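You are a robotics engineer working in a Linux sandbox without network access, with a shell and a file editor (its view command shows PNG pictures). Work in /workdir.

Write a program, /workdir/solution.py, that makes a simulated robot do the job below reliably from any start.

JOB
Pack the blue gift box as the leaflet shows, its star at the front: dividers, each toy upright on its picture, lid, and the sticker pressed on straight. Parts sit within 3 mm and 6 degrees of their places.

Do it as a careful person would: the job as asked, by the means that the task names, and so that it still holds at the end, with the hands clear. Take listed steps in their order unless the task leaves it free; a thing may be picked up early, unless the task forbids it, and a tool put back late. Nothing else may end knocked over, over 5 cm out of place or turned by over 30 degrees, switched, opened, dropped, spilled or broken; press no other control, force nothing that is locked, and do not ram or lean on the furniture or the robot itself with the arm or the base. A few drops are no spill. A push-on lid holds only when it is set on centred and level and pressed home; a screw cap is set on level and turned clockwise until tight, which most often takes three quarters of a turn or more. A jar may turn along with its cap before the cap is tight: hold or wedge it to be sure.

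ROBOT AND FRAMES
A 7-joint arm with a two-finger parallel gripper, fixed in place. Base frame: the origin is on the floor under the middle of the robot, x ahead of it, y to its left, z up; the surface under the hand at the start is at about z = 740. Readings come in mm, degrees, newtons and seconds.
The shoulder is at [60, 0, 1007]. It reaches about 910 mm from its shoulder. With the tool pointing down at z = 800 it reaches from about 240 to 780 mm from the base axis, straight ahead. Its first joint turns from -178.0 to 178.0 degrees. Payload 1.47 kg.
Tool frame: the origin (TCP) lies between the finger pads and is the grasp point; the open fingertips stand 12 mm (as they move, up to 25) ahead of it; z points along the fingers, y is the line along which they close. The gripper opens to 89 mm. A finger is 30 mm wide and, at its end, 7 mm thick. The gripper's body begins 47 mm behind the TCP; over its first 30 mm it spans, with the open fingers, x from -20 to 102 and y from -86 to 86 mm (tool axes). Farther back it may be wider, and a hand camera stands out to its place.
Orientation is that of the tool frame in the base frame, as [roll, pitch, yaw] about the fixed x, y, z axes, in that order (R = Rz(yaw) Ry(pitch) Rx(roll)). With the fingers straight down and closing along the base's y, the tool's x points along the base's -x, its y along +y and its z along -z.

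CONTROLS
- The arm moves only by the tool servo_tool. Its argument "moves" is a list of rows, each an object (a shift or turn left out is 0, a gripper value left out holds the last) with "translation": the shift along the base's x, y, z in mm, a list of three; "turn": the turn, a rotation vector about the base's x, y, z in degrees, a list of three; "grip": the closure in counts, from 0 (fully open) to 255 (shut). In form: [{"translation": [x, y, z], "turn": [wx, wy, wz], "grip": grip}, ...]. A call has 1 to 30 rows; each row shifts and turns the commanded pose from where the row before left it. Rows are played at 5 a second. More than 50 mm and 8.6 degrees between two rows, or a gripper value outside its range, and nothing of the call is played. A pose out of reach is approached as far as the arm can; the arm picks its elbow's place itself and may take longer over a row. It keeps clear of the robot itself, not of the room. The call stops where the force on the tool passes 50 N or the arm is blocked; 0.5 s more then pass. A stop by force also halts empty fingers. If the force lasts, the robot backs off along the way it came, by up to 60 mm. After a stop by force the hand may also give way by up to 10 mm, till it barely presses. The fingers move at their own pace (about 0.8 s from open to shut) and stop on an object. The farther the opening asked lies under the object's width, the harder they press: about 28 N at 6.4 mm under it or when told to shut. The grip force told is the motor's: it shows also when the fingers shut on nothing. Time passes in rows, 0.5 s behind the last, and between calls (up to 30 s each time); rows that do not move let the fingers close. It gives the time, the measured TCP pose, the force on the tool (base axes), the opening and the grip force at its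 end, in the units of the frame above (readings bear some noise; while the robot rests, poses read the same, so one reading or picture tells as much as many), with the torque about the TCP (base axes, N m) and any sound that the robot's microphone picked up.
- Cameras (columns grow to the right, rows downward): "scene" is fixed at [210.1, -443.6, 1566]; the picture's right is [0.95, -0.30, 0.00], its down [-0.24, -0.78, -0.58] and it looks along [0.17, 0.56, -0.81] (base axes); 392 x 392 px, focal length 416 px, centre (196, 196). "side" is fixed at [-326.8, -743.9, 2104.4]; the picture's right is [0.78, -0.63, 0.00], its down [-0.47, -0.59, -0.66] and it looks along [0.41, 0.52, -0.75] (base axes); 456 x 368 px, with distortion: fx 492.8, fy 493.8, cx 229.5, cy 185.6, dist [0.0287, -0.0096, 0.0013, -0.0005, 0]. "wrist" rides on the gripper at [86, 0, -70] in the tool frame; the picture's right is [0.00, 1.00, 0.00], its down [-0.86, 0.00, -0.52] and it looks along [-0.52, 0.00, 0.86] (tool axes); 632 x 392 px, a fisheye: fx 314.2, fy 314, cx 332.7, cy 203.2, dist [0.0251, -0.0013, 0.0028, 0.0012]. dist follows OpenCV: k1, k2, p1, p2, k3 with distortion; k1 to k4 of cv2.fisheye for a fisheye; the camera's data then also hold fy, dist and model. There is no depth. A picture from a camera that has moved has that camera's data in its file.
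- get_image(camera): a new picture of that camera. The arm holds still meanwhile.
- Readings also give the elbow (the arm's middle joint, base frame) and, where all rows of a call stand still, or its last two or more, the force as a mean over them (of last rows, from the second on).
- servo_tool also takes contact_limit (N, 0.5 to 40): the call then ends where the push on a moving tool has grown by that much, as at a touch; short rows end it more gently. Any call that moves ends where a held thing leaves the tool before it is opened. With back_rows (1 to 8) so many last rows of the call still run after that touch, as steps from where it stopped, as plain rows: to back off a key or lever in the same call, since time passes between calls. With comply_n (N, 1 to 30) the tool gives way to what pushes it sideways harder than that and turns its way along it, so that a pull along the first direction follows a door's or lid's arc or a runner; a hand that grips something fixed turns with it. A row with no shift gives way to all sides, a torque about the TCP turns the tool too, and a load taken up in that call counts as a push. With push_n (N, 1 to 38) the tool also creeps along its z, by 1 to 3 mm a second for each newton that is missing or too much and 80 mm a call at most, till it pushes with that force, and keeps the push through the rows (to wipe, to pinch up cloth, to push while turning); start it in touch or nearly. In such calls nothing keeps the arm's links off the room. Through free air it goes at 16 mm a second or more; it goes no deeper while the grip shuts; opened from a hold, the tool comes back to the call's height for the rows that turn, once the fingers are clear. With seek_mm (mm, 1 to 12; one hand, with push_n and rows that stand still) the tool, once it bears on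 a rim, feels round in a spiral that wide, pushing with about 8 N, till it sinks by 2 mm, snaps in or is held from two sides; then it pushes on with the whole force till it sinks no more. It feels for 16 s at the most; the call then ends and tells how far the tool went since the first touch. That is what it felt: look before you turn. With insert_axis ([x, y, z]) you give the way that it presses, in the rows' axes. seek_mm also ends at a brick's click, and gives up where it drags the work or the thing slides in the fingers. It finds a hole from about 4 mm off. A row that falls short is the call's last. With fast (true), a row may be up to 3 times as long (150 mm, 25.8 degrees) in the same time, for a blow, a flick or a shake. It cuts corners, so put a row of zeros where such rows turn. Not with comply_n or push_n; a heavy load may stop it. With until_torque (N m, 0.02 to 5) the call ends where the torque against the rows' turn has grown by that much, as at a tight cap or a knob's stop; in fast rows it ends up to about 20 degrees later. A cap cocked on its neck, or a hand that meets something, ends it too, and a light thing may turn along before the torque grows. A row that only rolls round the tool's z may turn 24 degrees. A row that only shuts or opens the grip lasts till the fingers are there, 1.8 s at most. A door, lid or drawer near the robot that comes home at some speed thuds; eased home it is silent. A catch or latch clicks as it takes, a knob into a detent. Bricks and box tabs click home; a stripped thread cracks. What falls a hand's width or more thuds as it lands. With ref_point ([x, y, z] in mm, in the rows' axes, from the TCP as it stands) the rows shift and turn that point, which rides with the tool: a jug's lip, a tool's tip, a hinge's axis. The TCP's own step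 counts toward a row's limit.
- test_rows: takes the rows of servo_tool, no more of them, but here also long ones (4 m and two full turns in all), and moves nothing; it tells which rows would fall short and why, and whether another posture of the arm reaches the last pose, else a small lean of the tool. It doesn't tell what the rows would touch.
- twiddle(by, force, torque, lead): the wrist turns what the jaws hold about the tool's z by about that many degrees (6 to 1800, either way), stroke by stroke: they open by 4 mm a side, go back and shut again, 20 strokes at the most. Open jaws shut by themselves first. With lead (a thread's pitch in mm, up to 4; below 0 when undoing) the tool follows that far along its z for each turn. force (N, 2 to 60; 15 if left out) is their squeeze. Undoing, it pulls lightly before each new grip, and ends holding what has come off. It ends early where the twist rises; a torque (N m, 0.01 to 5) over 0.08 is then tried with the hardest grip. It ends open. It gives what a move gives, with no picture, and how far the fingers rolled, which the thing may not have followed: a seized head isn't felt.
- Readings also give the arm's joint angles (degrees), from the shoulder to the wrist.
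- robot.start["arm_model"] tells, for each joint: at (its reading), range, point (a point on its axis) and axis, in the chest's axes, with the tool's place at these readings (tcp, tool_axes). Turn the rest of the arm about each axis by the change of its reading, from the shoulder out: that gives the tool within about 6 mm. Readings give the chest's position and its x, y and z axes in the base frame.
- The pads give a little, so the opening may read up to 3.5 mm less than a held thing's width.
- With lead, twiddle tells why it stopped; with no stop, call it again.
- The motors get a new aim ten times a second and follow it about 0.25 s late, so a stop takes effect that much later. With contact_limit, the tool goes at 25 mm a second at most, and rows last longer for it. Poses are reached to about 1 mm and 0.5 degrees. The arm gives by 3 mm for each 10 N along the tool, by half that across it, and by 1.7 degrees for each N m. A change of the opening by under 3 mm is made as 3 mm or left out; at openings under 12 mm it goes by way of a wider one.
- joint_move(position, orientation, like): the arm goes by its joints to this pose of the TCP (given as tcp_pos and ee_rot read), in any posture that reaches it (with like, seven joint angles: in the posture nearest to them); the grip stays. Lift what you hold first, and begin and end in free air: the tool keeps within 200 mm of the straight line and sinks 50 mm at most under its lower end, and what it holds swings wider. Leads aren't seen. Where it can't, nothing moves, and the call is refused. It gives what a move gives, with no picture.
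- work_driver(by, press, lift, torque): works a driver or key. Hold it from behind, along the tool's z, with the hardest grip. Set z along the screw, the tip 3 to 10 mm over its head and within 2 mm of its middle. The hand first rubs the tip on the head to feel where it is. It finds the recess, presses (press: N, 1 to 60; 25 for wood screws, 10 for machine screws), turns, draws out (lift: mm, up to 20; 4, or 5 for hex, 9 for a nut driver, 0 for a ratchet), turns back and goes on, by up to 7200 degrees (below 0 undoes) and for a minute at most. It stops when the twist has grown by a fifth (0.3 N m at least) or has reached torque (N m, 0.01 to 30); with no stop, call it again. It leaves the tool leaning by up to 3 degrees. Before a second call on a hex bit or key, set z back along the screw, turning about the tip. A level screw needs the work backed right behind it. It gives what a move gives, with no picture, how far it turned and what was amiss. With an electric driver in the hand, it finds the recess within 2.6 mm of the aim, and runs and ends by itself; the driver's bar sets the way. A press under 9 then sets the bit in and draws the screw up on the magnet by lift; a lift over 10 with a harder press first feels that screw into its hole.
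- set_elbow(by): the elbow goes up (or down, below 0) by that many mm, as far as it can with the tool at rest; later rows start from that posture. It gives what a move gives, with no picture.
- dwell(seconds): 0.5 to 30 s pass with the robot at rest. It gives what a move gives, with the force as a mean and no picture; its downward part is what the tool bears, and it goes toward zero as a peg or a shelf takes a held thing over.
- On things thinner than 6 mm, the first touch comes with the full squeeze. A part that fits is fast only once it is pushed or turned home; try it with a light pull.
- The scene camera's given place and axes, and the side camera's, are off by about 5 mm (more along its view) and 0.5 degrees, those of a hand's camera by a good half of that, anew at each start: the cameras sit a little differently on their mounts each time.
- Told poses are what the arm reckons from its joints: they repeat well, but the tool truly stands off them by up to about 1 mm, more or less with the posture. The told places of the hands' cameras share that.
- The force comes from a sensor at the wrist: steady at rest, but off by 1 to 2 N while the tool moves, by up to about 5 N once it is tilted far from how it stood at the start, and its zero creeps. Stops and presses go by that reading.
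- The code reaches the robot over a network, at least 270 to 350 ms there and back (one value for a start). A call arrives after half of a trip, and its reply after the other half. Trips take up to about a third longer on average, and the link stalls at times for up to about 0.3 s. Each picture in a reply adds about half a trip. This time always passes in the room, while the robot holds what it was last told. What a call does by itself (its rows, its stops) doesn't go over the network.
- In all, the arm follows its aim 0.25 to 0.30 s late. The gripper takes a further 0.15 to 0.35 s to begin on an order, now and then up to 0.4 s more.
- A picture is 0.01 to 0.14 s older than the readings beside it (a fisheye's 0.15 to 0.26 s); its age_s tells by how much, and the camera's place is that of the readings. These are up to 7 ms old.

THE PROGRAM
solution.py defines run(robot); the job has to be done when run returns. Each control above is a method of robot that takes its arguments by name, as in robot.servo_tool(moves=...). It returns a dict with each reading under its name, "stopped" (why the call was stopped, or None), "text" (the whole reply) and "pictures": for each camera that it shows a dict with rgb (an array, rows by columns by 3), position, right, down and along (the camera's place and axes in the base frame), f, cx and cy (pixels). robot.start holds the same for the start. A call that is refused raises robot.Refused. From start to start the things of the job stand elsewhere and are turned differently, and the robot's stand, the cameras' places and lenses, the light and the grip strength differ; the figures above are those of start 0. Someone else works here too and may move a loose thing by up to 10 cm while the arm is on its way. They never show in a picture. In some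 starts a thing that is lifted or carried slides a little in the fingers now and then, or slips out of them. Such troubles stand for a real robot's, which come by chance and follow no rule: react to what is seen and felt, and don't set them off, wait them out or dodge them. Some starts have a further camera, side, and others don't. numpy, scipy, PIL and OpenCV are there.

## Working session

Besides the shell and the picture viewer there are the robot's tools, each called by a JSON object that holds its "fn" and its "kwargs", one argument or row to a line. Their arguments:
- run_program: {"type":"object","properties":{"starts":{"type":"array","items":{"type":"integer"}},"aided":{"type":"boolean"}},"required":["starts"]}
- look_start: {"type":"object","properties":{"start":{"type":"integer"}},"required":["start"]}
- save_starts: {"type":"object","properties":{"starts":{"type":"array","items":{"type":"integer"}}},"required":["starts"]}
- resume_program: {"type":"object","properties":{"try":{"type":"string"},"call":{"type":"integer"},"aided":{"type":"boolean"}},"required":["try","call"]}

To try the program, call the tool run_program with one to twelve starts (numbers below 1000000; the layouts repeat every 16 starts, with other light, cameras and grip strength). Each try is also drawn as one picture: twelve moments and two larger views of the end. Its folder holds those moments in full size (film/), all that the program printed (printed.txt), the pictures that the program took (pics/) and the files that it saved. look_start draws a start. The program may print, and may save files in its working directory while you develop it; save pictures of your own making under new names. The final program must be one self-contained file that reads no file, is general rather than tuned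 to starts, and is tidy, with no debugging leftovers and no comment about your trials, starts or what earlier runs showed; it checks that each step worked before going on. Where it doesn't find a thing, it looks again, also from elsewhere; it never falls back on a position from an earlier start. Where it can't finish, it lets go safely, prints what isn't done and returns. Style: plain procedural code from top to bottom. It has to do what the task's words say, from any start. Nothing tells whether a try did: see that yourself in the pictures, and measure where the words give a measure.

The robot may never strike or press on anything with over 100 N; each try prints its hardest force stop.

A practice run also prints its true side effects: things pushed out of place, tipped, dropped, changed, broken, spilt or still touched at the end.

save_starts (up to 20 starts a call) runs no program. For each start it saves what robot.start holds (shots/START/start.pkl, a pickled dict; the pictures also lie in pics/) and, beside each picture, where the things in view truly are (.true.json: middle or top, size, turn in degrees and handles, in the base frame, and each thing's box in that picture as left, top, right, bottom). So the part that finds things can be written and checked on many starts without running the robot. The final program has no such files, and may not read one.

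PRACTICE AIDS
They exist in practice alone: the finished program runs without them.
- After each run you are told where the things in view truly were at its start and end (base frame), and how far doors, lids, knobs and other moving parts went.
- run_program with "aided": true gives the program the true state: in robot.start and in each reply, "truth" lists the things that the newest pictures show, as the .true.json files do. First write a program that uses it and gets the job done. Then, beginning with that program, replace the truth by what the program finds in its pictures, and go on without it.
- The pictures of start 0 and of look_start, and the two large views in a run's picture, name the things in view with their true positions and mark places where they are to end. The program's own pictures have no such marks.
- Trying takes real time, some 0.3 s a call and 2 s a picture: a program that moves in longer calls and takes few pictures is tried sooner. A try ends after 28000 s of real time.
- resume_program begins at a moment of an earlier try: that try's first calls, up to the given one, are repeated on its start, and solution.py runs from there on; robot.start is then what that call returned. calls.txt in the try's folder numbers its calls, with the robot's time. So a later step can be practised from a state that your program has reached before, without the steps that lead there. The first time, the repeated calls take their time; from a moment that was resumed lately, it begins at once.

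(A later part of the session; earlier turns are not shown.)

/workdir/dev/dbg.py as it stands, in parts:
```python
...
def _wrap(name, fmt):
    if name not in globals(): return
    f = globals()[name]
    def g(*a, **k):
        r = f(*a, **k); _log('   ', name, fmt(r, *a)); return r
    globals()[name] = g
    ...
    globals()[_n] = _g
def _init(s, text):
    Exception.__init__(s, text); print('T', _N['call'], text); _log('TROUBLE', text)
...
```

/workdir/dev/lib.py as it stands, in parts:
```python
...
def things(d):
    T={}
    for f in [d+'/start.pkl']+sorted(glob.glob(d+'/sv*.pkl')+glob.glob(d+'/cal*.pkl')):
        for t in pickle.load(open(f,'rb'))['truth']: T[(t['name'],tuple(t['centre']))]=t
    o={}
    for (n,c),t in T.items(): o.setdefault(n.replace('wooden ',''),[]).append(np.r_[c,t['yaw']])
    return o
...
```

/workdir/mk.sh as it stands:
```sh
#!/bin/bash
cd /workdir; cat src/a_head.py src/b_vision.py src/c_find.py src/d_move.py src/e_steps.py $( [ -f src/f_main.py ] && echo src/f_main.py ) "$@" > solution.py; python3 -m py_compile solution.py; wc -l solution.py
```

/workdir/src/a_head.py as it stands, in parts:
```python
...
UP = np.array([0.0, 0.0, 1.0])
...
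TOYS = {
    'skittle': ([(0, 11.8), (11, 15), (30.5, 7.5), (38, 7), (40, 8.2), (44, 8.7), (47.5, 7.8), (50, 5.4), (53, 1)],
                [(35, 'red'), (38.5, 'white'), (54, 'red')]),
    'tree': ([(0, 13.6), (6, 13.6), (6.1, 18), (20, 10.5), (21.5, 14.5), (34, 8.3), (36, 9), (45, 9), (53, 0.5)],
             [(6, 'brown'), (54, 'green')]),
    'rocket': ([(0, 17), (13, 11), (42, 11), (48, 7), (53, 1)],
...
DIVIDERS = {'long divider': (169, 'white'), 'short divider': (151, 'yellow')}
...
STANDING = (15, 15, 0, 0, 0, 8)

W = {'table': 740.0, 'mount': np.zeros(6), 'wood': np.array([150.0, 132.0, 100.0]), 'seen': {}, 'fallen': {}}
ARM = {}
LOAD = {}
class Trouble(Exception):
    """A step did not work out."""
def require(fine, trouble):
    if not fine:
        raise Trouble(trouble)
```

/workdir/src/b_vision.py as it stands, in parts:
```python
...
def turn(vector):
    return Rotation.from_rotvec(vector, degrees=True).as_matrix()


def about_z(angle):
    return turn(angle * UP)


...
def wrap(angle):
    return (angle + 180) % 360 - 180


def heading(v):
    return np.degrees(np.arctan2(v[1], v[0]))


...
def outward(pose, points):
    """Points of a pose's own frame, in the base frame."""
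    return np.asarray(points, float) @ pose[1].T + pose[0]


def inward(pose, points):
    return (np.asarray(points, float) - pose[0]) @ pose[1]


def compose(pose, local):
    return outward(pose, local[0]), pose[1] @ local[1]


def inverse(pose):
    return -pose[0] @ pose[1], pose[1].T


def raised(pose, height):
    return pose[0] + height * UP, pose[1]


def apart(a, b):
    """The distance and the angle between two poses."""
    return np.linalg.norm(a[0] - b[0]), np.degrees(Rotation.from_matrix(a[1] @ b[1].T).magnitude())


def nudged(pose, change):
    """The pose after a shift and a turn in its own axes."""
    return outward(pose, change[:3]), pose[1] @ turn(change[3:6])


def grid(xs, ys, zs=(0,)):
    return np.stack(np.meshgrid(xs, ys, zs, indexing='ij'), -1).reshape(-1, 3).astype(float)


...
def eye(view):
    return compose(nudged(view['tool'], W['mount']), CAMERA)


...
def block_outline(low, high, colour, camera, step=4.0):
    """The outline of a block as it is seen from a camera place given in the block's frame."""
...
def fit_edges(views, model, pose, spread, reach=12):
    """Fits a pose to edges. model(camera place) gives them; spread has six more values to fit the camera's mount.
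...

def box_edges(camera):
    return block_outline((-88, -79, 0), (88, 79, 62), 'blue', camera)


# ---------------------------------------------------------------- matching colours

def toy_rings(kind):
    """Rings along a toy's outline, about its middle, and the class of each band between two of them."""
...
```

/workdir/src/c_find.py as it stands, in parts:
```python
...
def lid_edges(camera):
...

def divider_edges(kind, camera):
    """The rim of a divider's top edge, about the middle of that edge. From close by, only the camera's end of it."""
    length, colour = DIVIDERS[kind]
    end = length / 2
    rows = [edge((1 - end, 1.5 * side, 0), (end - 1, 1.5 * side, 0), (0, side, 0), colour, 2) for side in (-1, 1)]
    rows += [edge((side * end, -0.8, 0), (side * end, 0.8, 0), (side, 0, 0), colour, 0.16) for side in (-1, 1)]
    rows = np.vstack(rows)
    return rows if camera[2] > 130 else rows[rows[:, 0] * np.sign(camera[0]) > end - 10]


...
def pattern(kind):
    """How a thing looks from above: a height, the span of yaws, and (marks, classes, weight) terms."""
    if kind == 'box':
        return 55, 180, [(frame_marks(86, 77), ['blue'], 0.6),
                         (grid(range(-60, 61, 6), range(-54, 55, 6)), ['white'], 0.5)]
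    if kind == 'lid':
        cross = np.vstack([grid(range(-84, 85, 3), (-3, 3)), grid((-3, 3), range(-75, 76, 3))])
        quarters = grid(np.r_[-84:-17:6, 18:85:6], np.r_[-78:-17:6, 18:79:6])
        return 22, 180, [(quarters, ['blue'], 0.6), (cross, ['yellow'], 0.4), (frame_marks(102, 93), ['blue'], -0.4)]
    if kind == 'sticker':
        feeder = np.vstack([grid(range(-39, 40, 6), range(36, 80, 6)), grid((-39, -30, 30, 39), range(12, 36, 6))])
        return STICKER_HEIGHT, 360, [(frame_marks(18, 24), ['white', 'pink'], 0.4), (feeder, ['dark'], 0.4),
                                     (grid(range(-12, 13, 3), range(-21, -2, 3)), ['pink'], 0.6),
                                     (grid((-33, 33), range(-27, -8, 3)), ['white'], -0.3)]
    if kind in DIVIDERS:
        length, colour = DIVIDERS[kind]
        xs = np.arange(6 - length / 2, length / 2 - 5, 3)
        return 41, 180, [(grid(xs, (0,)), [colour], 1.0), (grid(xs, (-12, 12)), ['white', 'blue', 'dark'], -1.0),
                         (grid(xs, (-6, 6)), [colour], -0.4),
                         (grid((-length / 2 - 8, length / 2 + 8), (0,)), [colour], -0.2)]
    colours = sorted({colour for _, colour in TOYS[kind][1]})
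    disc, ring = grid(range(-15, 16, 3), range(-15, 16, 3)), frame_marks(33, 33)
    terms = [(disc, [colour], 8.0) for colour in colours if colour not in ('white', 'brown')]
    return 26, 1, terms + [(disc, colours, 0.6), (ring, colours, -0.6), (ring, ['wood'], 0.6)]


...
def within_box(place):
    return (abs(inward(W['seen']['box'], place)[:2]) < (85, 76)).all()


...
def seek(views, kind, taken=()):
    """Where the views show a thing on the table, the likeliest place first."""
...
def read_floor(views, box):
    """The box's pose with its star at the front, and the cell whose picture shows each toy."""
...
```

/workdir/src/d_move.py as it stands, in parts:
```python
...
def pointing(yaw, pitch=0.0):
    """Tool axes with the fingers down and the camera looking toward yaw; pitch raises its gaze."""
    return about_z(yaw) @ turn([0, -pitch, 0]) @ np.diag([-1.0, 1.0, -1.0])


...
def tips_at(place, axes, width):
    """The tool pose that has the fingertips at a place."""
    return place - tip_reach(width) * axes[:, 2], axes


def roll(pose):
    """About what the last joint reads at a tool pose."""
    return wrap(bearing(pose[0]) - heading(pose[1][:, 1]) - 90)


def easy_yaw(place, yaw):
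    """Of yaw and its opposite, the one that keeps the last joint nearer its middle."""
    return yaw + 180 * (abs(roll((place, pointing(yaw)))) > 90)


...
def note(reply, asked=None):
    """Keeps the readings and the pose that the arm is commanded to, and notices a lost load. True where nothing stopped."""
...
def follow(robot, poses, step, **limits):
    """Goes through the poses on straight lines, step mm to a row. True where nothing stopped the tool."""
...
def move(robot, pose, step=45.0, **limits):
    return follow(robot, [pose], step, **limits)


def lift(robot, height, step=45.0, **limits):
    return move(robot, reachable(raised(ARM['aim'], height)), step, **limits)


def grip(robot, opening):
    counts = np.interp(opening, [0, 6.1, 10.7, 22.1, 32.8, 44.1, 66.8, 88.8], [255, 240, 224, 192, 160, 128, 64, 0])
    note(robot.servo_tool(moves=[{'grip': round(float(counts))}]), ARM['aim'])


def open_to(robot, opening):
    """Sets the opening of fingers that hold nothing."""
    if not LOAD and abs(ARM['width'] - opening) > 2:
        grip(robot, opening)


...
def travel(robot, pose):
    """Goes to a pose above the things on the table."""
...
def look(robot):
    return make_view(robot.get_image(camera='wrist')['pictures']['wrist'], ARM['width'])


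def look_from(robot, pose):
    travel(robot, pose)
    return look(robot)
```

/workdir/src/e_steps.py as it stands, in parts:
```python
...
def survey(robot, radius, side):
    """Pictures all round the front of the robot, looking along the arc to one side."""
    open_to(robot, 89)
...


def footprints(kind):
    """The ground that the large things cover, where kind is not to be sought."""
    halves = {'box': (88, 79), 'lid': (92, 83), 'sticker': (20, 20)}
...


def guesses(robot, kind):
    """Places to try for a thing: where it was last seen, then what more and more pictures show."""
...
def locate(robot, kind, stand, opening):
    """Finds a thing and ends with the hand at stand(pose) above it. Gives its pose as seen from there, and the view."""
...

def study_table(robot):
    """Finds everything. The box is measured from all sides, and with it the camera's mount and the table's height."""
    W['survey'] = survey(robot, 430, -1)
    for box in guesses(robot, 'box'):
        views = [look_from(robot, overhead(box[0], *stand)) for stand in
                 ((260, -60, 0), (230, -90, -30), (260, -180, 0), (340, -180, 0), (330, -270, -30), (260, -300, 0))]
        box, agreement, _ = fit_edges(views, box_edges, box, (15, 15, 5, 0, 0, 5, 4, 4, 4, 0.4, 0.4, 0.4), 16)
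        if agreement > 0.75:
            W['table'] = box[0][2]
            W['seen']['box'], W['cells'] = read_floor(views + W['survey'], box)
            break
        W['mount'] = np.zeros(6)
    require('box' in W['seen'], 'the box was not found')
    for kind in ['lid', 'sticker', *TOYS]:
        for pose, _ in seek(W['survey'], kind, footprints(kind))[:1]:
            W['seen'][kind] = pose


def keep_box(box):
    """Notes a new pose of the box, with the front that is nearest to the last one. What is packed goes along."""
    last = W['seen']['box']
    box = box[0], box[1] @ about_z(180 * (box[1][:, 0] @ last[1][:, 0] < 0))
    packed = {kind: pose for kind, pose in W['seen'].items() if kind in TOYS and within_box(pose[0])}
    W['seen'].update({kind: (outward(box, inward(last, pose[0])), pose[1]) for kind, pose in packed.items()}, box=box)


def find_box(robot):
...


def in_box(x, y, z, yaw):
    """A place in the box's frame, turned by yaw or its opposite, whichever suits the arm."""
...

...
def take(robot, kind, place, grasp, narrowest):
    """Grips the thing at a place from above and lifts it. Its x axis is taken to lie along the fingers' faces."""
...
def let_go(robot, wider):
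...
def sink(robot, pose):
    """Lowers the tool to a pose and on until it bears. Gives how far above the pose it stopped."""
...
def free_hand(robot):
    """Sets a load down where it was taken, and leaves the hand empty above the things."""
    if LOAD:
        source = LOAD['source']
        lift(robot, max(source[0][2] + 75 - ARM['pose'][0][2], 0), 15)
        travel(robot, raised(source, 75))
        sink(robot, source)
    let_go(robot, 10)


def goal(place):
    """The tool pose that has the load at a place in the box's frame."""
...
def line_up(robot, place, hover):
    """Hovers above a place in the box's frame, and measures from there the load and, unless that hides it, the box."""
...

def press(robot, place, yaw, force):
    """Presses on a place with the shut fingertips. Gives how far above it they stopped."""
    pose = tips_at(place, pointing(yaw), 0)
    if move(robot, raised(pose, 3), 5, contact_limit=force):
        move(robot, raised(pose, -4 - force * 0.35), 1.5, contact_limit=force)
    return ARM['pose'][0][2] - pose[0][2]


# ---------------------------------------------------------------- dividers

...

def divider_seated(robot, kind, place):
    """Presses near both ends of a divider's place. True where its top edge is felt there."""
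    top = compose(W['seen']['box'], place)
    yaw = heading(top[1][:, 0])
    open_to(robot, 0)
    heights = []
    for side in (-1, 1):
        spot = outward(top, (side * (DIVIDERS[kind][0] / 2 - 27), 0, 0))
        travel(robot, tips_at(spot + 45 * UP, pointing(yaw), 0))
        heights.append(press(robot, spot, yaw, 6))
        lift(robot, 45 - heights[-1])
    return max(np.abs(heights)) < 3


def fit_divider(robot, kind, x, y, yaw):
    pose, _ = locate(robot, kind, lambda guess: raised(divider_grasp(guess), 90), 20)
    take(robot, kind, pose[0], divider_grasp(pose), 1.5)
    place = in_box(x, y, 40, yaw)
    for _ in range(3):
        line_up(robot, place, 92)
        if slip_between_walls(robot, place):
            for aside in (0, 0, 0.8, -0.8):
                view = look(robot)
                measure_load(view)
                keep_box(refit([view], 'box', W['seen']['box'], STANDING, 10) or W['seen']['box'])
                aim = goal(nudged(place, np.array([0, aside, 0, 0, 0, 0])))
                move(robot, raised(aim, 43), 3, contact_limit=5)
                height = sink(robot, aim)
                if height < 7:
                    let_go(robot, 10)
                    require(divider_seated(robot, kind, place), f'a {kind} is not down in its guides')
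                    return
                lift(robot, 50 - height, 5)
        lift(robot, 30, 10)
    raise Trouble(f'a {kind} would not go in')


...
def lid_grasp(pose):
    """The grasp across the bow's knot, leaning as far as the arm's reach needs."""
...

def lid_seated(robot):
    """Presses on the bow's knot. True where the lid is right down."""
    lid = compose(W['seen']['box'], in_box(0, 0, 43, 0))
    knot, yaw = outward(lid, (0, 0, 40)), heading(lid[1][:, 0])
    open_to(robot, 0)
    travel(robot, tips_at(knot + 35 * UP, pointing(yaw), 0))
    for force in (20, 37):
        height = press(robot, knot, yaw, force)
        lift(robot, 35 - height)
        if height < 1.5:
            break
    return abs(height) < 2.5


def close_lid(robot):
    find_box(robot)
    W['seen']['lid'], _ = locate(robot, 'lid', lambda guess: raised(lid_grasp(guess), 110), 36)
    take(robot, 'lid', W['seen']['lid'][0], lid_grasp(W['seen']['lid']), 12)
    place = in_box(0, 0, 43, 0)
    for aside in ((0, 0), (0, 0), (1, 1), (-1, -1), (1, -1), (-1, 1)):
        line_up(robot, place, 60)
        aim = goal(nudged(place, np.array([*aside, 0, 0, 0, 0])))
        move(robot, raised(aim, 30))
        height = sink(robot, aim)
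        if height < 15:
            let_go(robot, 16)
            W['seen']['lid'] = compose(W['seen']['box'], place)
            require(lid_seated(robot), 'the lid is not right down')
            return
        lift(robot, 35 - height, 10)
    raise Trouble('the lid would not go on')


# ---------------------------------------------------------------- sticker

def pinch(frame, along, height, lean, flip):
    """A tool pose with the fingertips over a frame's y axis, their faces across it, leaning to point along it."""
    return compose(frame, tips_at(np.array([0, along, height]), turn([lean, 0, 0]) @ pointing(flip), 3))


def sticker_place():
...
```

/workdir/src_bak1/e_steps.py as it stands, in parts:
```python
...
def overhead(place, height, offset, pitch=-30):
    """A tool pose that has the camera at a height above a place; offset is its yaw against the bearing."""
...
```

```bash
cd /workdir; python3 - <<'E'
import re
def sub(f,a,b):
    s=open(f).read(); assert s.count(a)==1,(f,a,s.count(a)); open(f,'w').write(s.replace(a,b))
sub('src/a_head.py',"""W = {'table': 740.0, 'mount': np.zeros(6), 'wood': np.array([150.0, 132.0, 100.0]), 'seen': {}, 'fallen': {}}""",
"""W = {'table': 740.0, 'mount': np.zeros(6), 'wood': np.array([150.0, 132.0, 100.0]),
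     'seen': {}, 'fallen': {}, 'closed': False}""")
sub('src/b_vision.py',"""def box_edges(camera):
    return block_outline((-88, -79, 0), (88, 79, 62), 'blue', camera)


""","")
sub('src/c_find.py',"""def divider_edges(kind, camera):""","""def box_edges(camera):
    if W['closed']:
        return lid_edges(camera - 43 * UP) + np.append(43 * UP, np.zeros(7))
    return block_outline((-88, -79, 0), (88, 79, 62), 'blue', camera)


def divider_edges(kind, camera):""")
sub('src/c_find.py',"""    if kind == 'box':
        return 55,""","""    if kind == 'box' and W['closed']:
        return 65, *pattern('lid')[1:]
    if kind == 'box':
        return 55,""")
s=open('src/e_steps.py').read()
i=s.index('def study_table'); j=s.index('def keep_box')
s=s[:i]+'''def study_table(robot):
    """Finds everything. The box is measured from all sides and felt, and with it the camera's mount."""
    W['survey'] = survey(robot, 430, -1)
    for box in guesses(robot, 'box'):
        views = [look_from(robot, overhead(box[0], *stand)) for stand in
                 ((260, -60, 0), (230, -90, -30), (260, -180, 0), (340, -180, 0), (330, -270, -30), (260, -300, 0))]
        box, agreement, _ = fit_edges(views, box_edges, box, (15, 15, 5, 0, 0, 5, 4, 4, 4, 0.4, 0.4, 0.4), 16)
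        W['mount'] = np.zeros(6)
        if agreement > 0.75:
            box = raised(box, press(robot, outward(box, (0, 0, 4)), heading(box[1][:, 0]), 4, 80))
            box, _, _ = fit_edges(views, box_edges, box, (15, 15, 0, 0, 0, 5, 4, 4, 4, 0.4, 0.4, 0.4), 16)
            W['table'] = box[0][2]
            W['seen']['box'], W['cells'] = read_floor(views + W['survey'], box)
            break
    require('box' in W['seen'], 'the box was not found')
    for kind in ['lid', 'sticker', *TOYS]:
        for pose, _ in seek(W['survey'], kind, footprints(kind))[:1]:
            W['seen'][kind] = pose


'''+s[j:]
i=s.index('def press('); j=s.index('# ---------------------------------------------------------------- dividers')
s=s[:i]+'''def press(robot, place, yaw, force, hover):
    """Presses on a place with the shut fingertips, from a height and back. Gives how far above it they stopped."""
    pose = tips_at(place, pointing(easy_yaw(place, yaw)), 0)
    travel(robot, raised(pose, hover))
    open_to(robot, 0)
    if move(robot, raised(pose, 3), 5, contact_limit=force):
        move(robot, raised(pose, -4 - force * 0.35), 1, contact_limit=force)
    height = ARM['pose'][0][2] - pose[0][2]
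    lift(robot, hover - height)
    return height


'''+s[j:]
i=s.index('def divider_seated('); j=s.index('def fit_divider')
s=s[:i]+'''def divider_seated(robot, kind, place):
    """Presses near both ends of a divider's place. True where its top edge is felt there."""
    top = compose(W['seen']['box'], place)
    spots = outward(top, grid((27 - DIVIDERS[kind][0] / 2, DIVIDERS[kind][0] / 2 - 27), (0,)))
    return max(abs(press(robot, spot, heading(top[1][:, 0]), 6, 45)) for spot in spots) < 3


'''+s[j:]
i=s.index('def lid_seated(')
s=s[:i]+'''def lid_seated(robot):
    """Presses on the bow's knot, harder if need be. True where the lid is right down."""
    box = W['seen']['box']
    return any(abs(press(robot, outward(box, (0, 0, 83)), heading(box[1][:, 0]), force, 35)) < 1.5 for force in (20, 36))


def close_lid(robot):
    if not within_box(W['seen']['lid'][0]):
        find_box(robot)
    W['seen']['lid'], _ = locate(robot, 'lid', lambda guess: raised(lid_grasp(guess), 110), 36)
    take(robot, 'lid', W['seen']['lid'][0], lid_grasp(W['seen']['lid']), 12)
    place = in_box(0, 0, 43, 0)
    for aside in ((0, 0), (0, 0), (1, 1), (-1, -1), (1, -1), (-1, 1)):
        line_up(robot, place, 60)
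        aim = goal(nudged(place, np.array([*aside, 0, 0, 0, 0])))
        move(robot, raised(aim, 30))
        height = sink(robot, aim)
        if height < 15:
            let_go(robot, 16)
            W['seen']['lid'] = compose(W['seen']['box'], raised(place, height))
            require(lid_seated(robot), 'the lid is not right down')
            del W['seen']['lid']
            W['closed'] = True
            return
        lift(robot, 35 - height, 10)
    raise Trouble('the lid would not go on')


# ---------------------------------------------------------------- sticker

def pinch(frame, along, height, lean):
    """A tool pose with the fingertips over a frame's y axis, their faces across it, leaning to point along it."""
    return compose(frame, tips_at(np.array([0, along, height]), turn([lean, 0, 0]) @ pointing(W['flip']), 3))


def sticker_place(box):
    return compose(box, (np.array([53, -47, 65.2]), np.eye(3)))


def over_feeder(sticker):
    """A stand above the sticker, with the hand that way round in which its last joint suits the feeder and the lid."""
    def strain(flip):
        at_feeder, at_lid = (abs(roll((pose[0], pose[1] @ pointing(flip))))
                             for pose in (sticker, sticker_place(W['seen']['box'])))
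        return max(at_feeder, at_lid - 30)

    W['flip'] = min((0, 180), key=strain)
    return pinch(sticker, -10, 85, 0)


def peel_sticker(robot):
    """Scoops the overhanging end up on one finger, pinches it and peels the sticker off its feeder."""
    sticker, _ = locate(robot, 'sticker', over_feeder, 32)
    W['seen']['sticker'] = sticker
    open_to(robot, 18)
    move(robot, pinch(sticker, -38, 40, 42))
    require(move(robot, pinch(sticker, -38, -2, 42), 5, contact_limit=8), 'the hand met something at the feeder')
    follow(robot, [pinch(sticker, -15.6, -2, 42), pinch(sticker, -13, 4, 42)], 2)
    grip(robot, 0)
    move(robot, pinch(sticker, -21, 36, 42), 3)
    follow(robot, [pinch(sticker, -21, 96, 42), pinch(sticker, -21, 110, 10)], 10)
    require(refit([look(robot)], 'sticker', sticker, STANDING, 8) is None, 'the sticker stayed on its feeder')
    LOAD.update(kind='sticker', narrowest=-1, held=(42 * UP, np.eye(3)))


def rolling_out(frame):
    """Tool poses that lay the hanging sticker down while its free edge stays in place."""
    slopes = np.radians([(80, 80), (65, 70), (45, 58), (20, 41), (0, 28), (0, -5)])
    return [pinch(frame, 26.6 - 18.7 * np.cos(pair).sum(), 8.5 + 18.7 * np.sin(pair).sum(), 10) for pair in slopes]


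def lay_sticker(robot):
    """Rolls the sticker out on the lid, anew if it lies off its place. One finger holds it while the other comes off."""
    if not LOAD:
        peel_sticker(robot)
    seat = np.zeros(3), np.eye(3)
    for left in (2, 1, 0):
        keep_box(locate(robot, 'box', lambda box: raised(rolling_out(sticker_place(front_kept(box)))[0], 30), 0)[0])
        place = sticker_place(W['seen']['box'])
        frame = compose(place, seat)
        path = rolling_out(frame)
        move(robot, raised(path[0], 6))
        follow(robot, path, 2, contact_limit=3)
        laid = refit([look(robot)], 'free end', place, STANDING, 16)
        if not left or laid and np.less(apart(laid, place), (1.5, 2.5)).all():
            break
        follow(robot, path[-2::-1] + [raised(path[0], 10)], 2)
        seat = compose(inverse(laid), frame) if laid else seat
    LOAD.clear()
    grip(robot, 18)
    follow(robot, [pinch(frame, -15, 3, 0), pinch(frame, -16, -8, 0)], 1.5, contact_limit=8)
    let_go(robot, 22)


def press_sticker(robot):
    """Presses the sticker on all over, tries the lid once more and looks at the result."""
    place = sticker_place(W['seen']['box'])
    for spot in outward(place, grid((-8, 8), (21, 7, -7, -21))):
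        press(robot, spot, heading(place[1][:, 0]), 12, 12)
    lift(robot, 45)
    require(lid_seated(robot), 'the lid is not right down')
    box, view = locate(robot, 'box', lambda guess: overhead(sticker_place(front_kept(guess))[0], 220, -180, -15), 89)
    place = sticker_place(front_kept(box))
    laid = refit([view], 'sticker', place, STANDING, 16)
    require(laid and np.less(apart(laid, place), (3, 6)).all(), 'the sticker is not straight on its place')
'''
s=s.replace('''def keep_box(box):
    """Notes a new pose of the box, with the front that is nearest to the last one. What is packed goes along."""
    last = W['seen']['box']
    box = box[0], box[1] @ about_z(180 * (box[1][:, 0] @ last[1][:, 0] < 0))
''','''def front_kept(box):
    """A new pose of the box, with the front that is nearest to the last one."""
    return box[0], box[1] @ about_z(180 * (box[1][:, 0] @ W['seen']['box'][1][:, 0] < 0))


def keep_box(box):
    """Notes a new pose of the box. What is packed goes along."""
    last, box = W['seen']['box'], front_kept(box)
''')
s=s.replace('''    """Sets a load down where it was taken, and leaves the hand empty above the things."""
    if LOAD:
''','''    """Sets a load down where it was taken, and leaves the hand above the things. It keeps the sticker."""
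    if LOAD.get('kind') == 'sticker':
        lift(robot, 60, 5)
        return
    if LOAD:
''')
open('src/e_steps.py','w').write(s)
E
cat > src/f_main.py <<'E'


# ---------------------------------------------------------------- the job

def persist(robot, step, *arguments):
    """Does a step. Where it goes wrong, frees the hand and tries again."""
    for left in range(5, -1, -1):
        try:
            return step(robot, *arguments)
        except Trouble:
            try:
                free_hand(robot)
            except Trouble:
                let_go(robot, 10)
            if not left:
                raise


def run(robot):
    note(robot.start)
    to_do = ['dividers', 'toys', 'lid', 'sticker']
    try:
        persist(robot, study_table)
        for kind, x, y, yaw in (('long divider', 0, 24.75, 0), ('long divider', 0, -24.75, 0),
                                ('short divider', 27.75, 0, 90), ('short divider', -27.75, 0, 90)):
            persist(robot, fit_divider, kind, x, y, yaw)
        to_do.remove('dividers')
        # The second round finds any toy that was pushed off its picture in the meantime.
        for kind in 2 * list(W['cells']):
            persist(robot, pack_toy, kind)
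        to_do.remove('toys')
        persist(robot, close_lid)
        to_do.remove('lid')
        persist(robot, lay_sticker)
        persist(robot, press_sticker)
        print('The gift box is packed.')
    except Trouble as trouble:
        print(f'Not done: {", ".join(to_do)}, because {trouble}.')
E
cat > dev/x1.py <<'E'


def run(robot):
    note(robot.start)
    study_table(robot)
    print('table', round(W['table'], 2), W['mount'])
    persist(robot, close_lid)
    persist(robot, lay_sticker)
    persist(robot, press_sticker)
E
python3 - <<'E'
s=open('/workdir/dev/dbg.py').read()
s=s.replace("def _init(s, text):","""def _sticker(r, *a):
    T = sticker_place(W['seen']['box']); t = [t for t in _N['truth'] if 'sticker' in t['name']]; b = [t for t in _N['truth'] if 'lid' in t['name']]
    if t and b: print('sticker true', (T[1].T @ (np.array(t[0]['centre']) - b[0]['centre']) - [53, -47, 0])[:2], int(wrap(t[0]['yaw'] - heading(T[1][:, 0])).round()), t[0]['foot_top_z'], 'lid', b[0]['foot_top_z'], 'flip', W['flip'], 'lays', _N.get('lays'))
_wrap('press_sticker', _sticker)
def _rf(v, kind, pose, *a, _f=refit):
    r = _f(v, kind, pose, *a)
    if kind == 'free end' or kind == 'sticker' and W['closed'] and within_box(pose[0]): _N.setdefault('lays', []).append(r and inward(pose, r[0])[:2].round(1).tolist())
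    return r
refit = _rf
def _init(s, text):""")
open('/workdir/dev/dbg.py','w').write(s)
E
./mk.sh dev/x1.py dev/dbg.py
```

```text
1264 solution.py
```

{"fn": "run_program", "kwargs": {
  "starts": [5,6,10,11],
  "aided": true
}}

```text
start 5: the program ran to its end; ended at 241 s after 134 calls; force stops 0; side effects: none; picture: runs/029_start5/film.png
truly, at the start (base frame, mm): toy gift box middle [467.0, 298.0, 771.0], turned 27.0 degrees; long divider middle [336.0, 545.0, 763.0], turned -82.0 degrees; short divider middle [303.0, 541.0, 763.0], turned -82.0 degrees; long divider middle [404.0, 555.0, 763.0], turned -82.0 degrees; short divider middle [370.0, 550.0, 763.0], turned -82.0 degrees; wooden skittle middle [311.0, 49.0, 766.0], turned -20.0 degrees; wooden tree middle [563.0, 131.0, 766.0], turned 25.0 degrees; wooden rocket middle [424.0, -237.0, 766.0], turned 57.0 degrees; wooden bell middle [440.0, -128.0, 766.0], turned 49.0 degrees; wooden lighthouse middle [408.0, -48.0, 766.0], turned -63.0 degrees; wooden toadstool middle [353.0, -79.0, 766.0], turned 5.0 degrees; wooden drum middle [401.0, 49.0, 763.0], turned 157.0 degrees; wooden cupcake middle [302.0, 319.0, 766.0], turned 172.0 degrees; wooden tower middle [611.0, -121.0, 766.0], turned -111.0 degrees; ribboned lid middle [550.0, 531.0, 762.0], turned 85.0 degrees; gift sticker middle [509.0, 1.0, 816.0], turned -77.0 degrees
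truly, at the end (base frame, mm): toy gift box middle [480.0, 289.0, 771.0], turned 30.0 degrees; long divider middle [336.0, 545.0, 763.0], turned -82.0 degrees; short divider middle [303.0, 541.0, 763.0], turned -82.0 degrees; long divider middle [404.0, 555.0, 763.0], turned -82.0 degrees; short divider middle [370.0, 550.0, 763.0], turned -82.0 degrees; wooden skittle middle [311.0, 49.0, 766.0], turned -20.0 degrees; wooden tree middle [563.0, 131.0, 766.0], turned 25.0 degrees; wooden rocket middle [424.0, -237.0, 766.0], turned 57.0 degrees; wooden bell middle [440.0, -128.0, 766.0], turned 49.0 degrees; wooden lighthouse middle [408.0, -48.0, 766.0], turned -63.0 degrees; wooden toadstool middle [353.0, -79.0, 766.0], turned 5.0 degrees; wooden drum middle [401.0, 49.0, 763.0], turned 157.0 degrees; wooden cupcake middle [302.0, 319.0, 766.0], turned 172.0 degrees; wooden tower middle [611.0, -121.0, 766.0], turned -111.0 degrees; ribboned lid middle [480.0, 290.0, 806.0], turned 31.0 degrees; gift sticker middle [551.0, 277.0, 805.0], turned 31.0 degrees
table 740.0 [ 2.4 -1.1  2.5  0.  -0.4 -0.4]
sticker true [3.7 2.3] 3 [805.0, 806.0] lid [784.0, 829.0] flip 180 lays [[1.2, 0.4], [1.6, 0.3]]
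cpu 15 pics 21

start 6: the program ran to its end; ended at 655 s after 380 calls; force stops 5, the hardest at 68 N; side effects: none; picture: runs/029_start6/film.png
truly, at the start (base frame, mm): toy gift box middle [519.0, 231.0, 771.0], turned 179.0 degrees; long divider middle [394.0, 547.0, 763.0], turned -96.0 degrees; short divider middle [360.0, 551.0, 763.0], turned -96.0 degrees; long divider middle [461.0, 540.0, 763.0], turned -96.0 degrees; short divider middle [428.0, 543.0, 763.0], turned -96.0 degrees; wooden skittle middle [498.0, 93.0, 766.0], turned 59.0 degrees; wooden tree middle [448.0, -113.0, 766.0], turned 117.0 degrees; wooden rocket middle [654.0, 242.0, 766.0], turned -61.0 degrees; wooden bell middle [365.0, 170.0, 766.0], turned -152.0 degrees; wooden lighthouse middle [625.0, -72.0, 766.0], turned -131.0 degrees; wooden toadstool middle [387.0, 339.0, 766.0], turned 131.0 degrees; wooden drum middle [418.0, 33.0, 763.0], turned 119.0 degrees; wooden cupcake middle [529.0, 372.0, 766.0], turned 85.0 degrees; wooden tower middle [355.0, 37.0, 766.0], turned 40.0 degrees; ribboned lid middle [592.0, 531.0, 762.0], turned -87.0 degrees; gift sticker middle [621.0, 28.0, 816.0], turned -88.0 degrees
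truly, at the end (base frame, mm): toy gift box middle [508.0, 286.0, 771.0], turned -170.0 degrees; long divider middle [394.0, 547.0, 763.0], turned -96.0 degrees; short divider middle [360.0, 551.0, 763.0], turned -96.0 degrees; long divider middle [461.0, 540.0, 763.0], turned -96.0 degrees; short divider middle [428.0, 543.0, 763.0], turned -96.0 degrees; wooden skittle middle [498.0, 93.0, 766.0], turned 59.0 degrees; wooden tree middle [448.0, -113.0, 766.0], turned 117.0 degrees; wooden rocket middle [684.0, 247.0, 766.0], turned -64.0 degrees; wooden bell middle [365.0, 170.0, 766.0], turned -152.0 degrees; wooden lighthouse middle [625.0, -72.0, 766.0], turned -131.0 degrees; wooden toadstool middle [384.0, 338.0, 766.0], turned 125.0 degrees; wooden drum middle [418.0, 33.0, 763.0], turned 119.0 degrees; wooden cupcake middle [531.0, 433.0, 766.0], turned 84.0 degrees; wooden tower middle [355.0, 37.0, 766.0], turned 40.0 degrees; ribboned lid middle [583.0, 246.0, 815.0], turned -173.0 degrees; gift sticker middle [525.0, 286.0, 830.0], turned -173.0 degrees
table 739.2 [-1.9  1.9  0.6 -0.1 -0.2 -0.2]
! 93 move<travel<press None 852 2: the force on the tool passe
T 93 the arm met something on its way
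T 132 the lid is not right down
! 136 move<travel<press None 853 3: the force on the tool passe
T 136 the arm met something on its way
T 238 the box was not found
T 279 the lid is not right down
T 375 the box was not found
GAVE UP the box was not found
cpu 33 pics 56

start 10: the program ran to its end; ended at 249 s after 136 calls; force stops 0; side effects: none; picture: runs/029_start10/film.png
truly, at the start (base frame, mm): toy gift box middle [327.0, 506.0, 771.0], turned 53.0 degrees; long divider middle [2.0, 618.0, 763.0], turned -55.0 degrees; short divider middle [-25.0, 598.0, 763.0], turned -55.0 degrees; long divider middle [58.0, 657.0, 763.0], turned -55.0 degrees; short divider middle [30.0, 637.0, 763.0], turned -55.0 degrees; wooden skittle middle [455.0, 76.0, 766.0], turned 45.0 degrees; wooden tree middle [571.0, 207.0, 766.0], turned -154.0 degrees; wooden rocket middle [460.0, 415.0, 766.0], turned -117.0 degrees; wooden bell middle [403.0, 314.0, 766.0], turned -69.0 degrees; wooden lighthouse middle [483.0, 352.0, 766.0], turned 127.0 degrees; wooden toadstool middle [274.0, 340.0, 766.0], turned -173.0 degrees; wooden drum middle [108.0, 407.0, 763.0], turned -103.0 degrees; wooden cupcake middle [330.0, 266.0, 766.0], turned -22.0 degrees; wooden tower middle [436.0, 247.0, 766.0], turned -173.0 degrees; ribboned lid middle [150.0, 739.0, 762.0], turned -45.0 degrees; gift sticker middle [596.0, 446.0, 816.0], turned -66.0 degrees
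truly, at the end (base frame, mm): toy gift box middle [342.0, 503.0, 771.0], turned 56.0 degrees; long divider middle [2.0, 618.0, 763.0], turned -55.0 degrees; short divider middle [-25.0, 598.0, 763.0], turned -55.0 degrees; long divider middle [58.0, 657.0, 763.0], turned -55.0 degrees; short divider middle [30.0, 637.0, 763.0], turned -55.0 degrees; wooden skittle middle [455.0, 76.0, 766.0], turned 45.0 degrees; wooden tree middle [571.0, 207.0, 766.0], turned -154.0 degrees; wooden rocket middle [460.0, 415.0, 766.0], turned -117.0 degrees; wooden bell middle [403.0, 314.0, 766.0], turned -69.0 degrees; wooden lighthouse middle [483.0, 352.0, 766.0], turned 127.0 degrees; wooden toadstool middle [274.0, 340.0, 766.0], turned -173.0 degrees; wooden drum middle [108.0, 407.0, 763.0], turned -103.0 degrees; wooden cupcake middle [330.0, 266.0, 766.0], turned -22.0 degrees; wooden tower middle [436.0, 247.0, 766.0], turned -173.0 degrees; ribboned lid middle [342.0, 504.0, 806.0], turned -124.0 degrees; gift sticker middle [412.0, 523.0, 805.0], turned 56.0 degrees
table 740.0 [-3.   1.1  4.2 -0.1 -0.1 -0.3]
sticker true [4.  2.2] 3 [805.0, 806.0] lid [784.0, 829.0] flip 180 lays [[-1.5, 0.0], [1.7, -0.7]]
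cpu 15 pics 21

start 11: the program ran to its end; ended at 564 s after 308 calls; force stops 1, the hardest at 50 N; side effects: none; picture: runs/029_start11/film.png
truly, at the start (base frame, mm): toy gift box middle [270.0, 491.0, 771.0], turned 59.0 degrees; long divider middle [-12.0, 574.0, 763.0], turned -46.0 degrees; short divider middle [-37.0, 550.0, 763.0], turned -46.0 degrees; long divider middle [37.0, 620.0, 763.0], turned -46.0 degrees; short divider middle [12.0, 597.0, 763.0], turned -46.0 degrees; wooden skittle middle [142.0, 405.0, 766.0], turned 48.0 degrees; wooden tree middle [449.0, 295.0, 766.0], turned -93.0 degrees; wooden rocket middle [366.0, 199.0, 766.0], turned -135.0 degrees; wooden bell middle [446.0, 49.0, 766.0], turned 159.0 degrees; wooden lighthouse middle [453.0, 396.0, 766.0], turned 23.0 degrees; wooden toadstool middle [191.0, 339.0, 766.0], turned 101.0 degrees; wooden drum middle [350.0, 315.0, 763.0], turned -21.0 degrees; wooden cupcake middle [69.0, 471.0, 766.0], turned 167.0 degrees; wooden tower middle [540.0, 253.0, 766.0], turned -28.0 degrees; ribboned lid middle [155.0, 671.0, 762.0], turned -45.0 degrees; gift sticker middle [536.0, 325.0, 816.0], turned -50.0 degrees
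truly, at the end (base frame, mm): toy gift box middle [364.0, 478.0, 771.0], turned 54.0 degrees; long divider middle [-12.0, 574.0, 763.0], turned -46.0 degrees; short divider middle [-37.0, 550.0, 763.0], turned -46.0 degrees; long divider middle [37.0, 620.0, 763.0], turned -46.0 degrees; short divider middle [12.0, 597.0, 763.0], turned -46.0 degrees; wooden skittle middle [142.0, 405.0, 766.0], turned 48.0 degrees; wooden tree middle [449.0, 295.0, 766.0], turned -93.0 degrees; wooden rocket middle [366.0, 199.0, 766.0], turned -135.0 degrees; wooden bell middle [446.0, 49.0, 766.0], turned 159.0 degrees; wooden lighthouse middle [453.0, 396.0, 766.0], turned 23.0 degrees; wooden toadstool middle [191.0, 339.0, 766.0], turned 101.0 degrees; wooden drum middle [350.0, 315.0, 763.0], turned -21.0 degrees; wooden cupcake middle [69.0, 471.0, 766.0], turned 167.0 degrees; wooden tower middle [540.0, 253.0, 766.0], turned -28.0 degrees; ribboned lid middle [364.0, 479.0, 806.0], turned -126.0 degrees; gift sticker middle [431.0, 494.0, 805.0], turned 54.0 degrees
table 739.9 [ 0.4 -0.6 -3.2 -0.1 -0.6  0.2]
! 94 move<travel<press None 852 2: the force on the tool passe
T 94 the arm met something on its way
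! 99 grip<open_to<press None 853 1: the held thing left the too
T 131 the lid is not right down
T 173 the lid is not right down
T 217 the lid is not right down
T 261 the lid is not right down
T 305 the lid is not right down
GAVE UP the lid is not right down
cpu 15 pics 19
```

```bash
cd /workdir; grep -n "" runs/029_start6/log.txt | sed -E 's/ q \[[^]]*\]//; s/ +/ /g; s/\[ /[/g' | awk -F: '$1>=88 && $1<=135' | cut -c1-190; echo; grep -n "" runs/029_start5/log.txt | sed -E 's/ q \[[^]]*\]//; s/ +/ /g; s/\[ /[/g' | awk -F: '$1>=100 && $1<=140' | cut -c1-190
```

```text
88: lid_seated True
89: #68 126s grip<open_to<locate [518.7, 231.3, 880.4] F [0.5, -0.1, 0.3] w 32.0
90: #69 127s move<lift<travel [518.4, 231.8, 929.2] F [0.2, 0.1, 0.1] w 32.0
91: #70 130s swing<travel<locate [611.0, 26.7, 929.7] F [0.0, 0.1, 0.1] w 32.0
92: #71 132s move<travel<locate [610.8, 26.9, 924.2] F [0.2, 0.1, 0.4] w 32.0
93:#72 p015 locate<peel_sticker<lay_sticker 
94: refit sticker [620.4 28.1 814.7] [0. 0. -88.2] d [-1.1 -0.6 0. ] q 1.00 TRUE [621.0, 28.0, 816.0] -88.0 tilt 0
95: #73 134s grip<open_to<peel_sticker [610.9, 26.9, 924.6] F [0.1, 0.1, 0.5] w 17.9
96: #74 136s move<peel_sticker<lay_sticker [566.2, 26.6, 872.7] F [0.0, -0.5, 0.5] w 17.9
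97: #75 139s move<peel_sticker<lay_sticker [565.6, 26.6, 830.7] F [0.0, -0.8, 0.9] w 17.9
98: #76 143s peel_sticker<lay_sticker [590.4, 27.3, 837.0] F [-2.5, -0.8, 1.4] w 17.9
99: #77 145s grip<peel_sticker<lay_sticker [589.7, 27.7, 838.0] F [-5.8, -0.4, 4.2] w 0.5
100: #78 148s move<peel_sticker<lay_sticker [583.5, 27.7, 868.2] F [-0.3, -0.3, 0.5] w 0.5
101: #79 152s peel_sticker<lay_sticker [595.7, 27.4, 949.4] F [0.0, 0.0, 0.8] w 0.5
102:#80 p016 peel_sticker<lay_sticker 
103: refit sticker None d None q 0.00 TRUE [603.0, 28.0, 909.0] -88.0 tilt 80
104: #81 156s swing<travel<locate [465.6, 263.3, 929.3] F [0.0, 0.1, 0.3] w 0.5
105: #82 157s move<travel<locate [466.0, 263.0, 904.6] F [0.4, -0.2, 0.6] w 0.5
106:#83 p017 locate<lay_sticker HELD gift sticker [-0.9 -0.1 41.2] tilt 81 w 0.5
107: refit box [518.8 231.3 739.2] [0. 0. 179.] d [-0.6 -0.3 0. ] q 0.99 TRUE [519.0, 232.0, 771.0] 179.0 tilt 0
108: #84 159s move<lay_sticker [466.3, 263.5, 880.8] F [-0.3, -0.5, 0.3] w 0.5
109: #85 166s lay_sticker [466.2, 293.5, 842.6] F [0.4, 1.0, 1.0] w 0.5
110: #86 168s lay_sticker [466.2, 294.4, 836.7] F [0.8, -1.1, 1.6] w 0.5
111:#87 p018 lay_sticker HELD gift sticker [0.1 17.1 26.1] tilt 0 w 0.5
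112: refit free end [465.5 279.4 804.4] [0. 0. 179.2] d [1.1 -0.2 0. ] q 0.95 TRUE [466.0, 273.0, 814.0] 179.0 tilt 0
113: #88 170s grip<lay_sticker [465.8, 294.8, 835.3] F [0.2, -0.1, -0.1] w 17.9
114: #89 172s lay_sticker [466.7, 295.7, 830.0] F [0.5, 0.0, 1.6] w 17.9 STOP 9: the force on the tool changed by
115: #90 174s grip<let_go<lay_sticker [466.1, 294.6, 829.8] F [0.3, 0.3, 0.5] w 40.0
116: #91 176s move<lift<let_go [466.0, 294.8, 857.9] F [0.2, 0.2, 0.0] w 40.0
117: #92 177s move<lift<let_go [465.7, 294.8, 907.0] F [0.4, 0.1, 0.3] w 40.0
118: #93 178s move<travel<press [472.7, 263.0, 851.6] F [-1.8, 0.0, 5.4] w 40.0 STOP 2: the force on the tool passed its
119:TROUBLE the arm met something on its way
120: #94 181s grip<let_go<free_hand [472.5, 263.2, 852.0] F [0.4, 0.1, 0.5] w 49.9
121: #95 183s move<lift<let_go [473.5, 262.2, 878.6] F [0.6, 0.3, 0.1] w 49.9
122: #96 184s move<lift<let_go [472.9, 263.1, 928.3] F [0.1, 0.2, 0.7] w 49.9
123: #97 185s move<travel<press [477.7, 256.9, 848.0] F [-1.8, -4.4, 15.7] w 52.0
124: #98 188s grip<open_to<press [477.7, 264.1, 851.7] F [-1.3, 5.8, 18.3] w 0.0
125: #99 189s move<press<press_sticker [477.7, 263.4, 852.2] F [-1.5, -0.8, 4.9] w 0.0 STOP 4: the force on the tool changed by
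126: #100 190s move<lift<press [480.2, 265.2, 851.1] F [-5.8, -2.8, 22.0] w 0.0
127: press 23.4
128: #101 192s move<travel<press [481.1, 268.8, 850.5] F [-1.6, -10.3, 35.4] w 0.0
129: #102 193s move<press<press_sticker [481.7, 269.9, 851.8] F [-2.9, -1.5, 8.1] w 0.0 STOP 4: the force on the tool passed its
130: #103 194s move<lift<press [483.4, 271.0, 851.2] F [-7.1, -4.2, 23.0] w 0.0
131: press 23.0
132: #104 196s move<travel<press [484.1, 282.8, 850.4] F [0.7, -10.9, 36.4] w 0.0
133: #105 197s move<press<press_sticker [484.1, 283.6, 851.7] F [-2.9, -1.9, 7.6] w 0.0 STOP 4: the force on the tool passed its
134: #106 198s move<lift<press [485.7, 284.9, 851.1] F [-6.6, -3.6, 22.6] w 0.0
135: press 22.9

100: #78 145s move<peel_sticker<lay_sticker [473.9, -9.0, 869.0] F [0.2, -0.7, 1.0] w 0.4
101: #79 149s peel_sticker<lay_sticker [485.6, -7.0, 949.5] F [0.4, -0.3, 0.1] w 0.4
102:#80 p016 peel_sticker<lay_sticker 
103: refit sticker None d None q 0.00 TRUE [491.0, -5.0, 911.0] -76.0 tilt 80
104: #81 152s swing<travel<locate [529.0, 296.0, 929.5] F [0.0, -0.2, 0.1] w 0.4
105: #82 153s move<travel<locate [529.6, 296.0, 905.6] F [0.5, 0.0, 0.4] w 0.4
106:#83 p017 locate<lay_sticker HELD gift sticker [-0.6 -0. 40.2] tilt 80 w 0.4
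107: refit box [466.9 297.9 740. ] [0. 0. 27.9] d [-1.2 -0.3 0. ] q 0.77 TRUE [466.0, 298.0, 771.0] 27.0 tilt 0
108: #84 155s move<lay_sticker [529.0, 295.2, 881.1] F [0.1, -0.4, 0.2] w 0.4
109: #85 162s lay_sticker [542.6, 269.2, 843.2] F [0.1, 0.0, 0.0] w 0.4
110: #86 163s lay_sticker [543.5, 267.8, 835.9] F [-0.1, -0.3, -0.1] w 0.4
111:#87 p018 lay_sticker HELD gift sticker [-1.2 -18.4 24.5] tilt 2 w 0.4
112: refit free end [536.7 282.1 805.2] [0. 0. 28.4] d [1.2 0.4 0. ] q 0.79 TRUE [532.0, 287.0, 815.0] 28.0 tilt 2
113: #88 165s grip<lay_sticker [543.5, 267.9, 836.8] F [0.2, -0.4, 0.2] w 17.9
114: #89 168s lay_sticker [543.8, 268.2, 830.8] F [-1.5, -1.0, 4.5] w 17.9 STOP 10: the force on the tool changed b
115: #90 170s grip<let_go<lay_sticker [543.1, 267.7, 830.8] F [-0.3, -0.1, 0.4] w 39.9
116: #91 171s move<lift<let_go [543.3, 267.9, 858.4] F [0.0, -0.2, -0.4] w 39.9
117: #92 173s move<lift<let_go [543.2, 267.9, 908.2] F [0.2, -0.6, -0.4] w 39.9
118: #93 174s move<travel<press [519.9, 296.1, 845.0] F [0.9, 0.3, 5.1] w 39.9
119: #94 176s grip<open_to<press [519.2, 297.7, 844.9] F [-0.5, 0.6, 9.5] w 0.0
120: #95 177s move<press<press_sticker [518.4, 296.6, 845.0] F [0.0, -0.7, 3.5] w 0.0 STOP 3: the force on the tool changed by
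121: #96 178s move<lift<press [519.2, 296.7, 844.6] F [-1.3, -0.5, 7.2] w 0.0
122: press 15.4
123: #97 179s move<travel<press [525.7, 285.7, 844.5] F [-1.0, 2.7, 9.8] w 0.0
124: #98 180s move<press<press_sticker [525.0, 280.6, 829.8] F [-2.1, -1.5, 6.1] w 0.0
125: #99 183s move<press<press_sticker [527.0, 282.4, 829.5] F [-1.0, -0.7, 1.9] w 0.0 STOP 9: the force on the tool changed by
126: #100 184s move<lift<press [527.7, 282.8, 841.0] F [-0.1, -0.3, -0.1] w 0.0
127: press -0.1
128: #101 186s move<travel<press [532.4, 271.8, 841.1] F [0.0, -0.1, 0.3] w 0.0
129: #102 187s move<press<press_sticker [532.3, 271.8, 831.9] F [-0.2, 0.2, 0.0] w 0.0
130: #103 190s move<press<press_sticker [532.6, 272.1, 829.7] F [-0.8, -0.5, 1.7] w 0.0 STOP 12: the force on the tool changed b
131: #104 191s move<lift<press [532.5, 271.5, 840.6] F [0.4, -0.6, 0.5] w 0.0
132: press 0.1
133: #105 192s move<travel<press [538.3, 258.0, 841.5] F [0.4, 0.2, 0.4] w 0.0
134: #106 194s move<press<press_sticker [538.3, 258.5, 832.1] F [0.0, 0.1, 0.2] w 0.0
135: #107 197s move<press<press_sticker [538.8, 258.8, 829.9] F [-0.4, -0.5, 1.5] w 0.0 STOP 12: the force on the tool changed b
136: #108 198s move<lift<press [538.0, 257.7, 841.4] F [0.2, 0.1, 0.1] w 0.0
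137: press 0.3
138: #109 199s move<travel<press [532.7, 302.7, 841.1] F [0.9, -0.5, -0.1] w 0.0
139: #110 201s move<press<press_sticker [532.5, 302.9, 831.0] F [-0.2, -0.1, 0.1] w 0.0
140: #111 204s move<press<press_sticker [533.5, 303.4, 829.7] F [-0.6, -0.8, 2.6] w 0.0 STOP 12: the force on the tool changed b
```

```bash
cd /workdir; python3 - <<'E'
def sub(f,a,b):
    s=open(f).read(); assert s.count(a)==1,(f,a,s.count(a)); open(f,'w').write(s.replace(a,b))
sub('src/e_steps.py',"""    travel(robot, raised(pose, hover))
    open_to(robot, 0)
""","""    open_to(robot, 0)
    travel(robot, raised(pose, hover))
""")
sub('src/e_steps.py',"""    for spot in outward(place, grid((-8, 8), (21, 7, -7, -21))):
        press(robot, spot, heading(place[1][:, 0]), 12, 12)
    lift(robot, 45)
    require(lid_seated(robot), 'the lid is not right down')
""","""    for spot in outward(place, grid((-7, 7), (20, 7, -7, -20))):
        press(robot, spot, heading(place[1][:, 0]), 12, 25)
    require(lid_seated(robot), 'the lid is not right down')
""")
E
./mk.sh dev/x1.py dev/dbg.py; grep -h "free end" runs/029_start{5,6,10,11}/log.txt | sed -E 's/ +/ /g'
```

```text
1263 solution.py
 refit free end [536.7 282.1 805.2] [ 0. 0. 28.4] d [1.2 0.4 0. ] q 0.79 TRUE [532.0, 287.0, 815.0] 28.0 tilt 2
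 refit free end [465.5 279.4 804.4] [ 0. 0. 179.2] d [ 1.1 -0.2 0. ] q 0.95 TRUE [466.0, 273.0, 814.0] 179.0 tilt 0
 refit free end [395.6 519.3 805.2] [ 0. 0. 53.2] d [-1.5 0. 0. ] q 0.79 TRUE [392.0, 526.0, 814.0] 53.0 tilt 0
 refit free end [336.6 511.8 805.1] [ 0. 0. 59.1] d [ 0.2 -0.8 0. ] q 0.78 TRUE [329.0, 517.0, 814.0] 59.0 tilt 0
```

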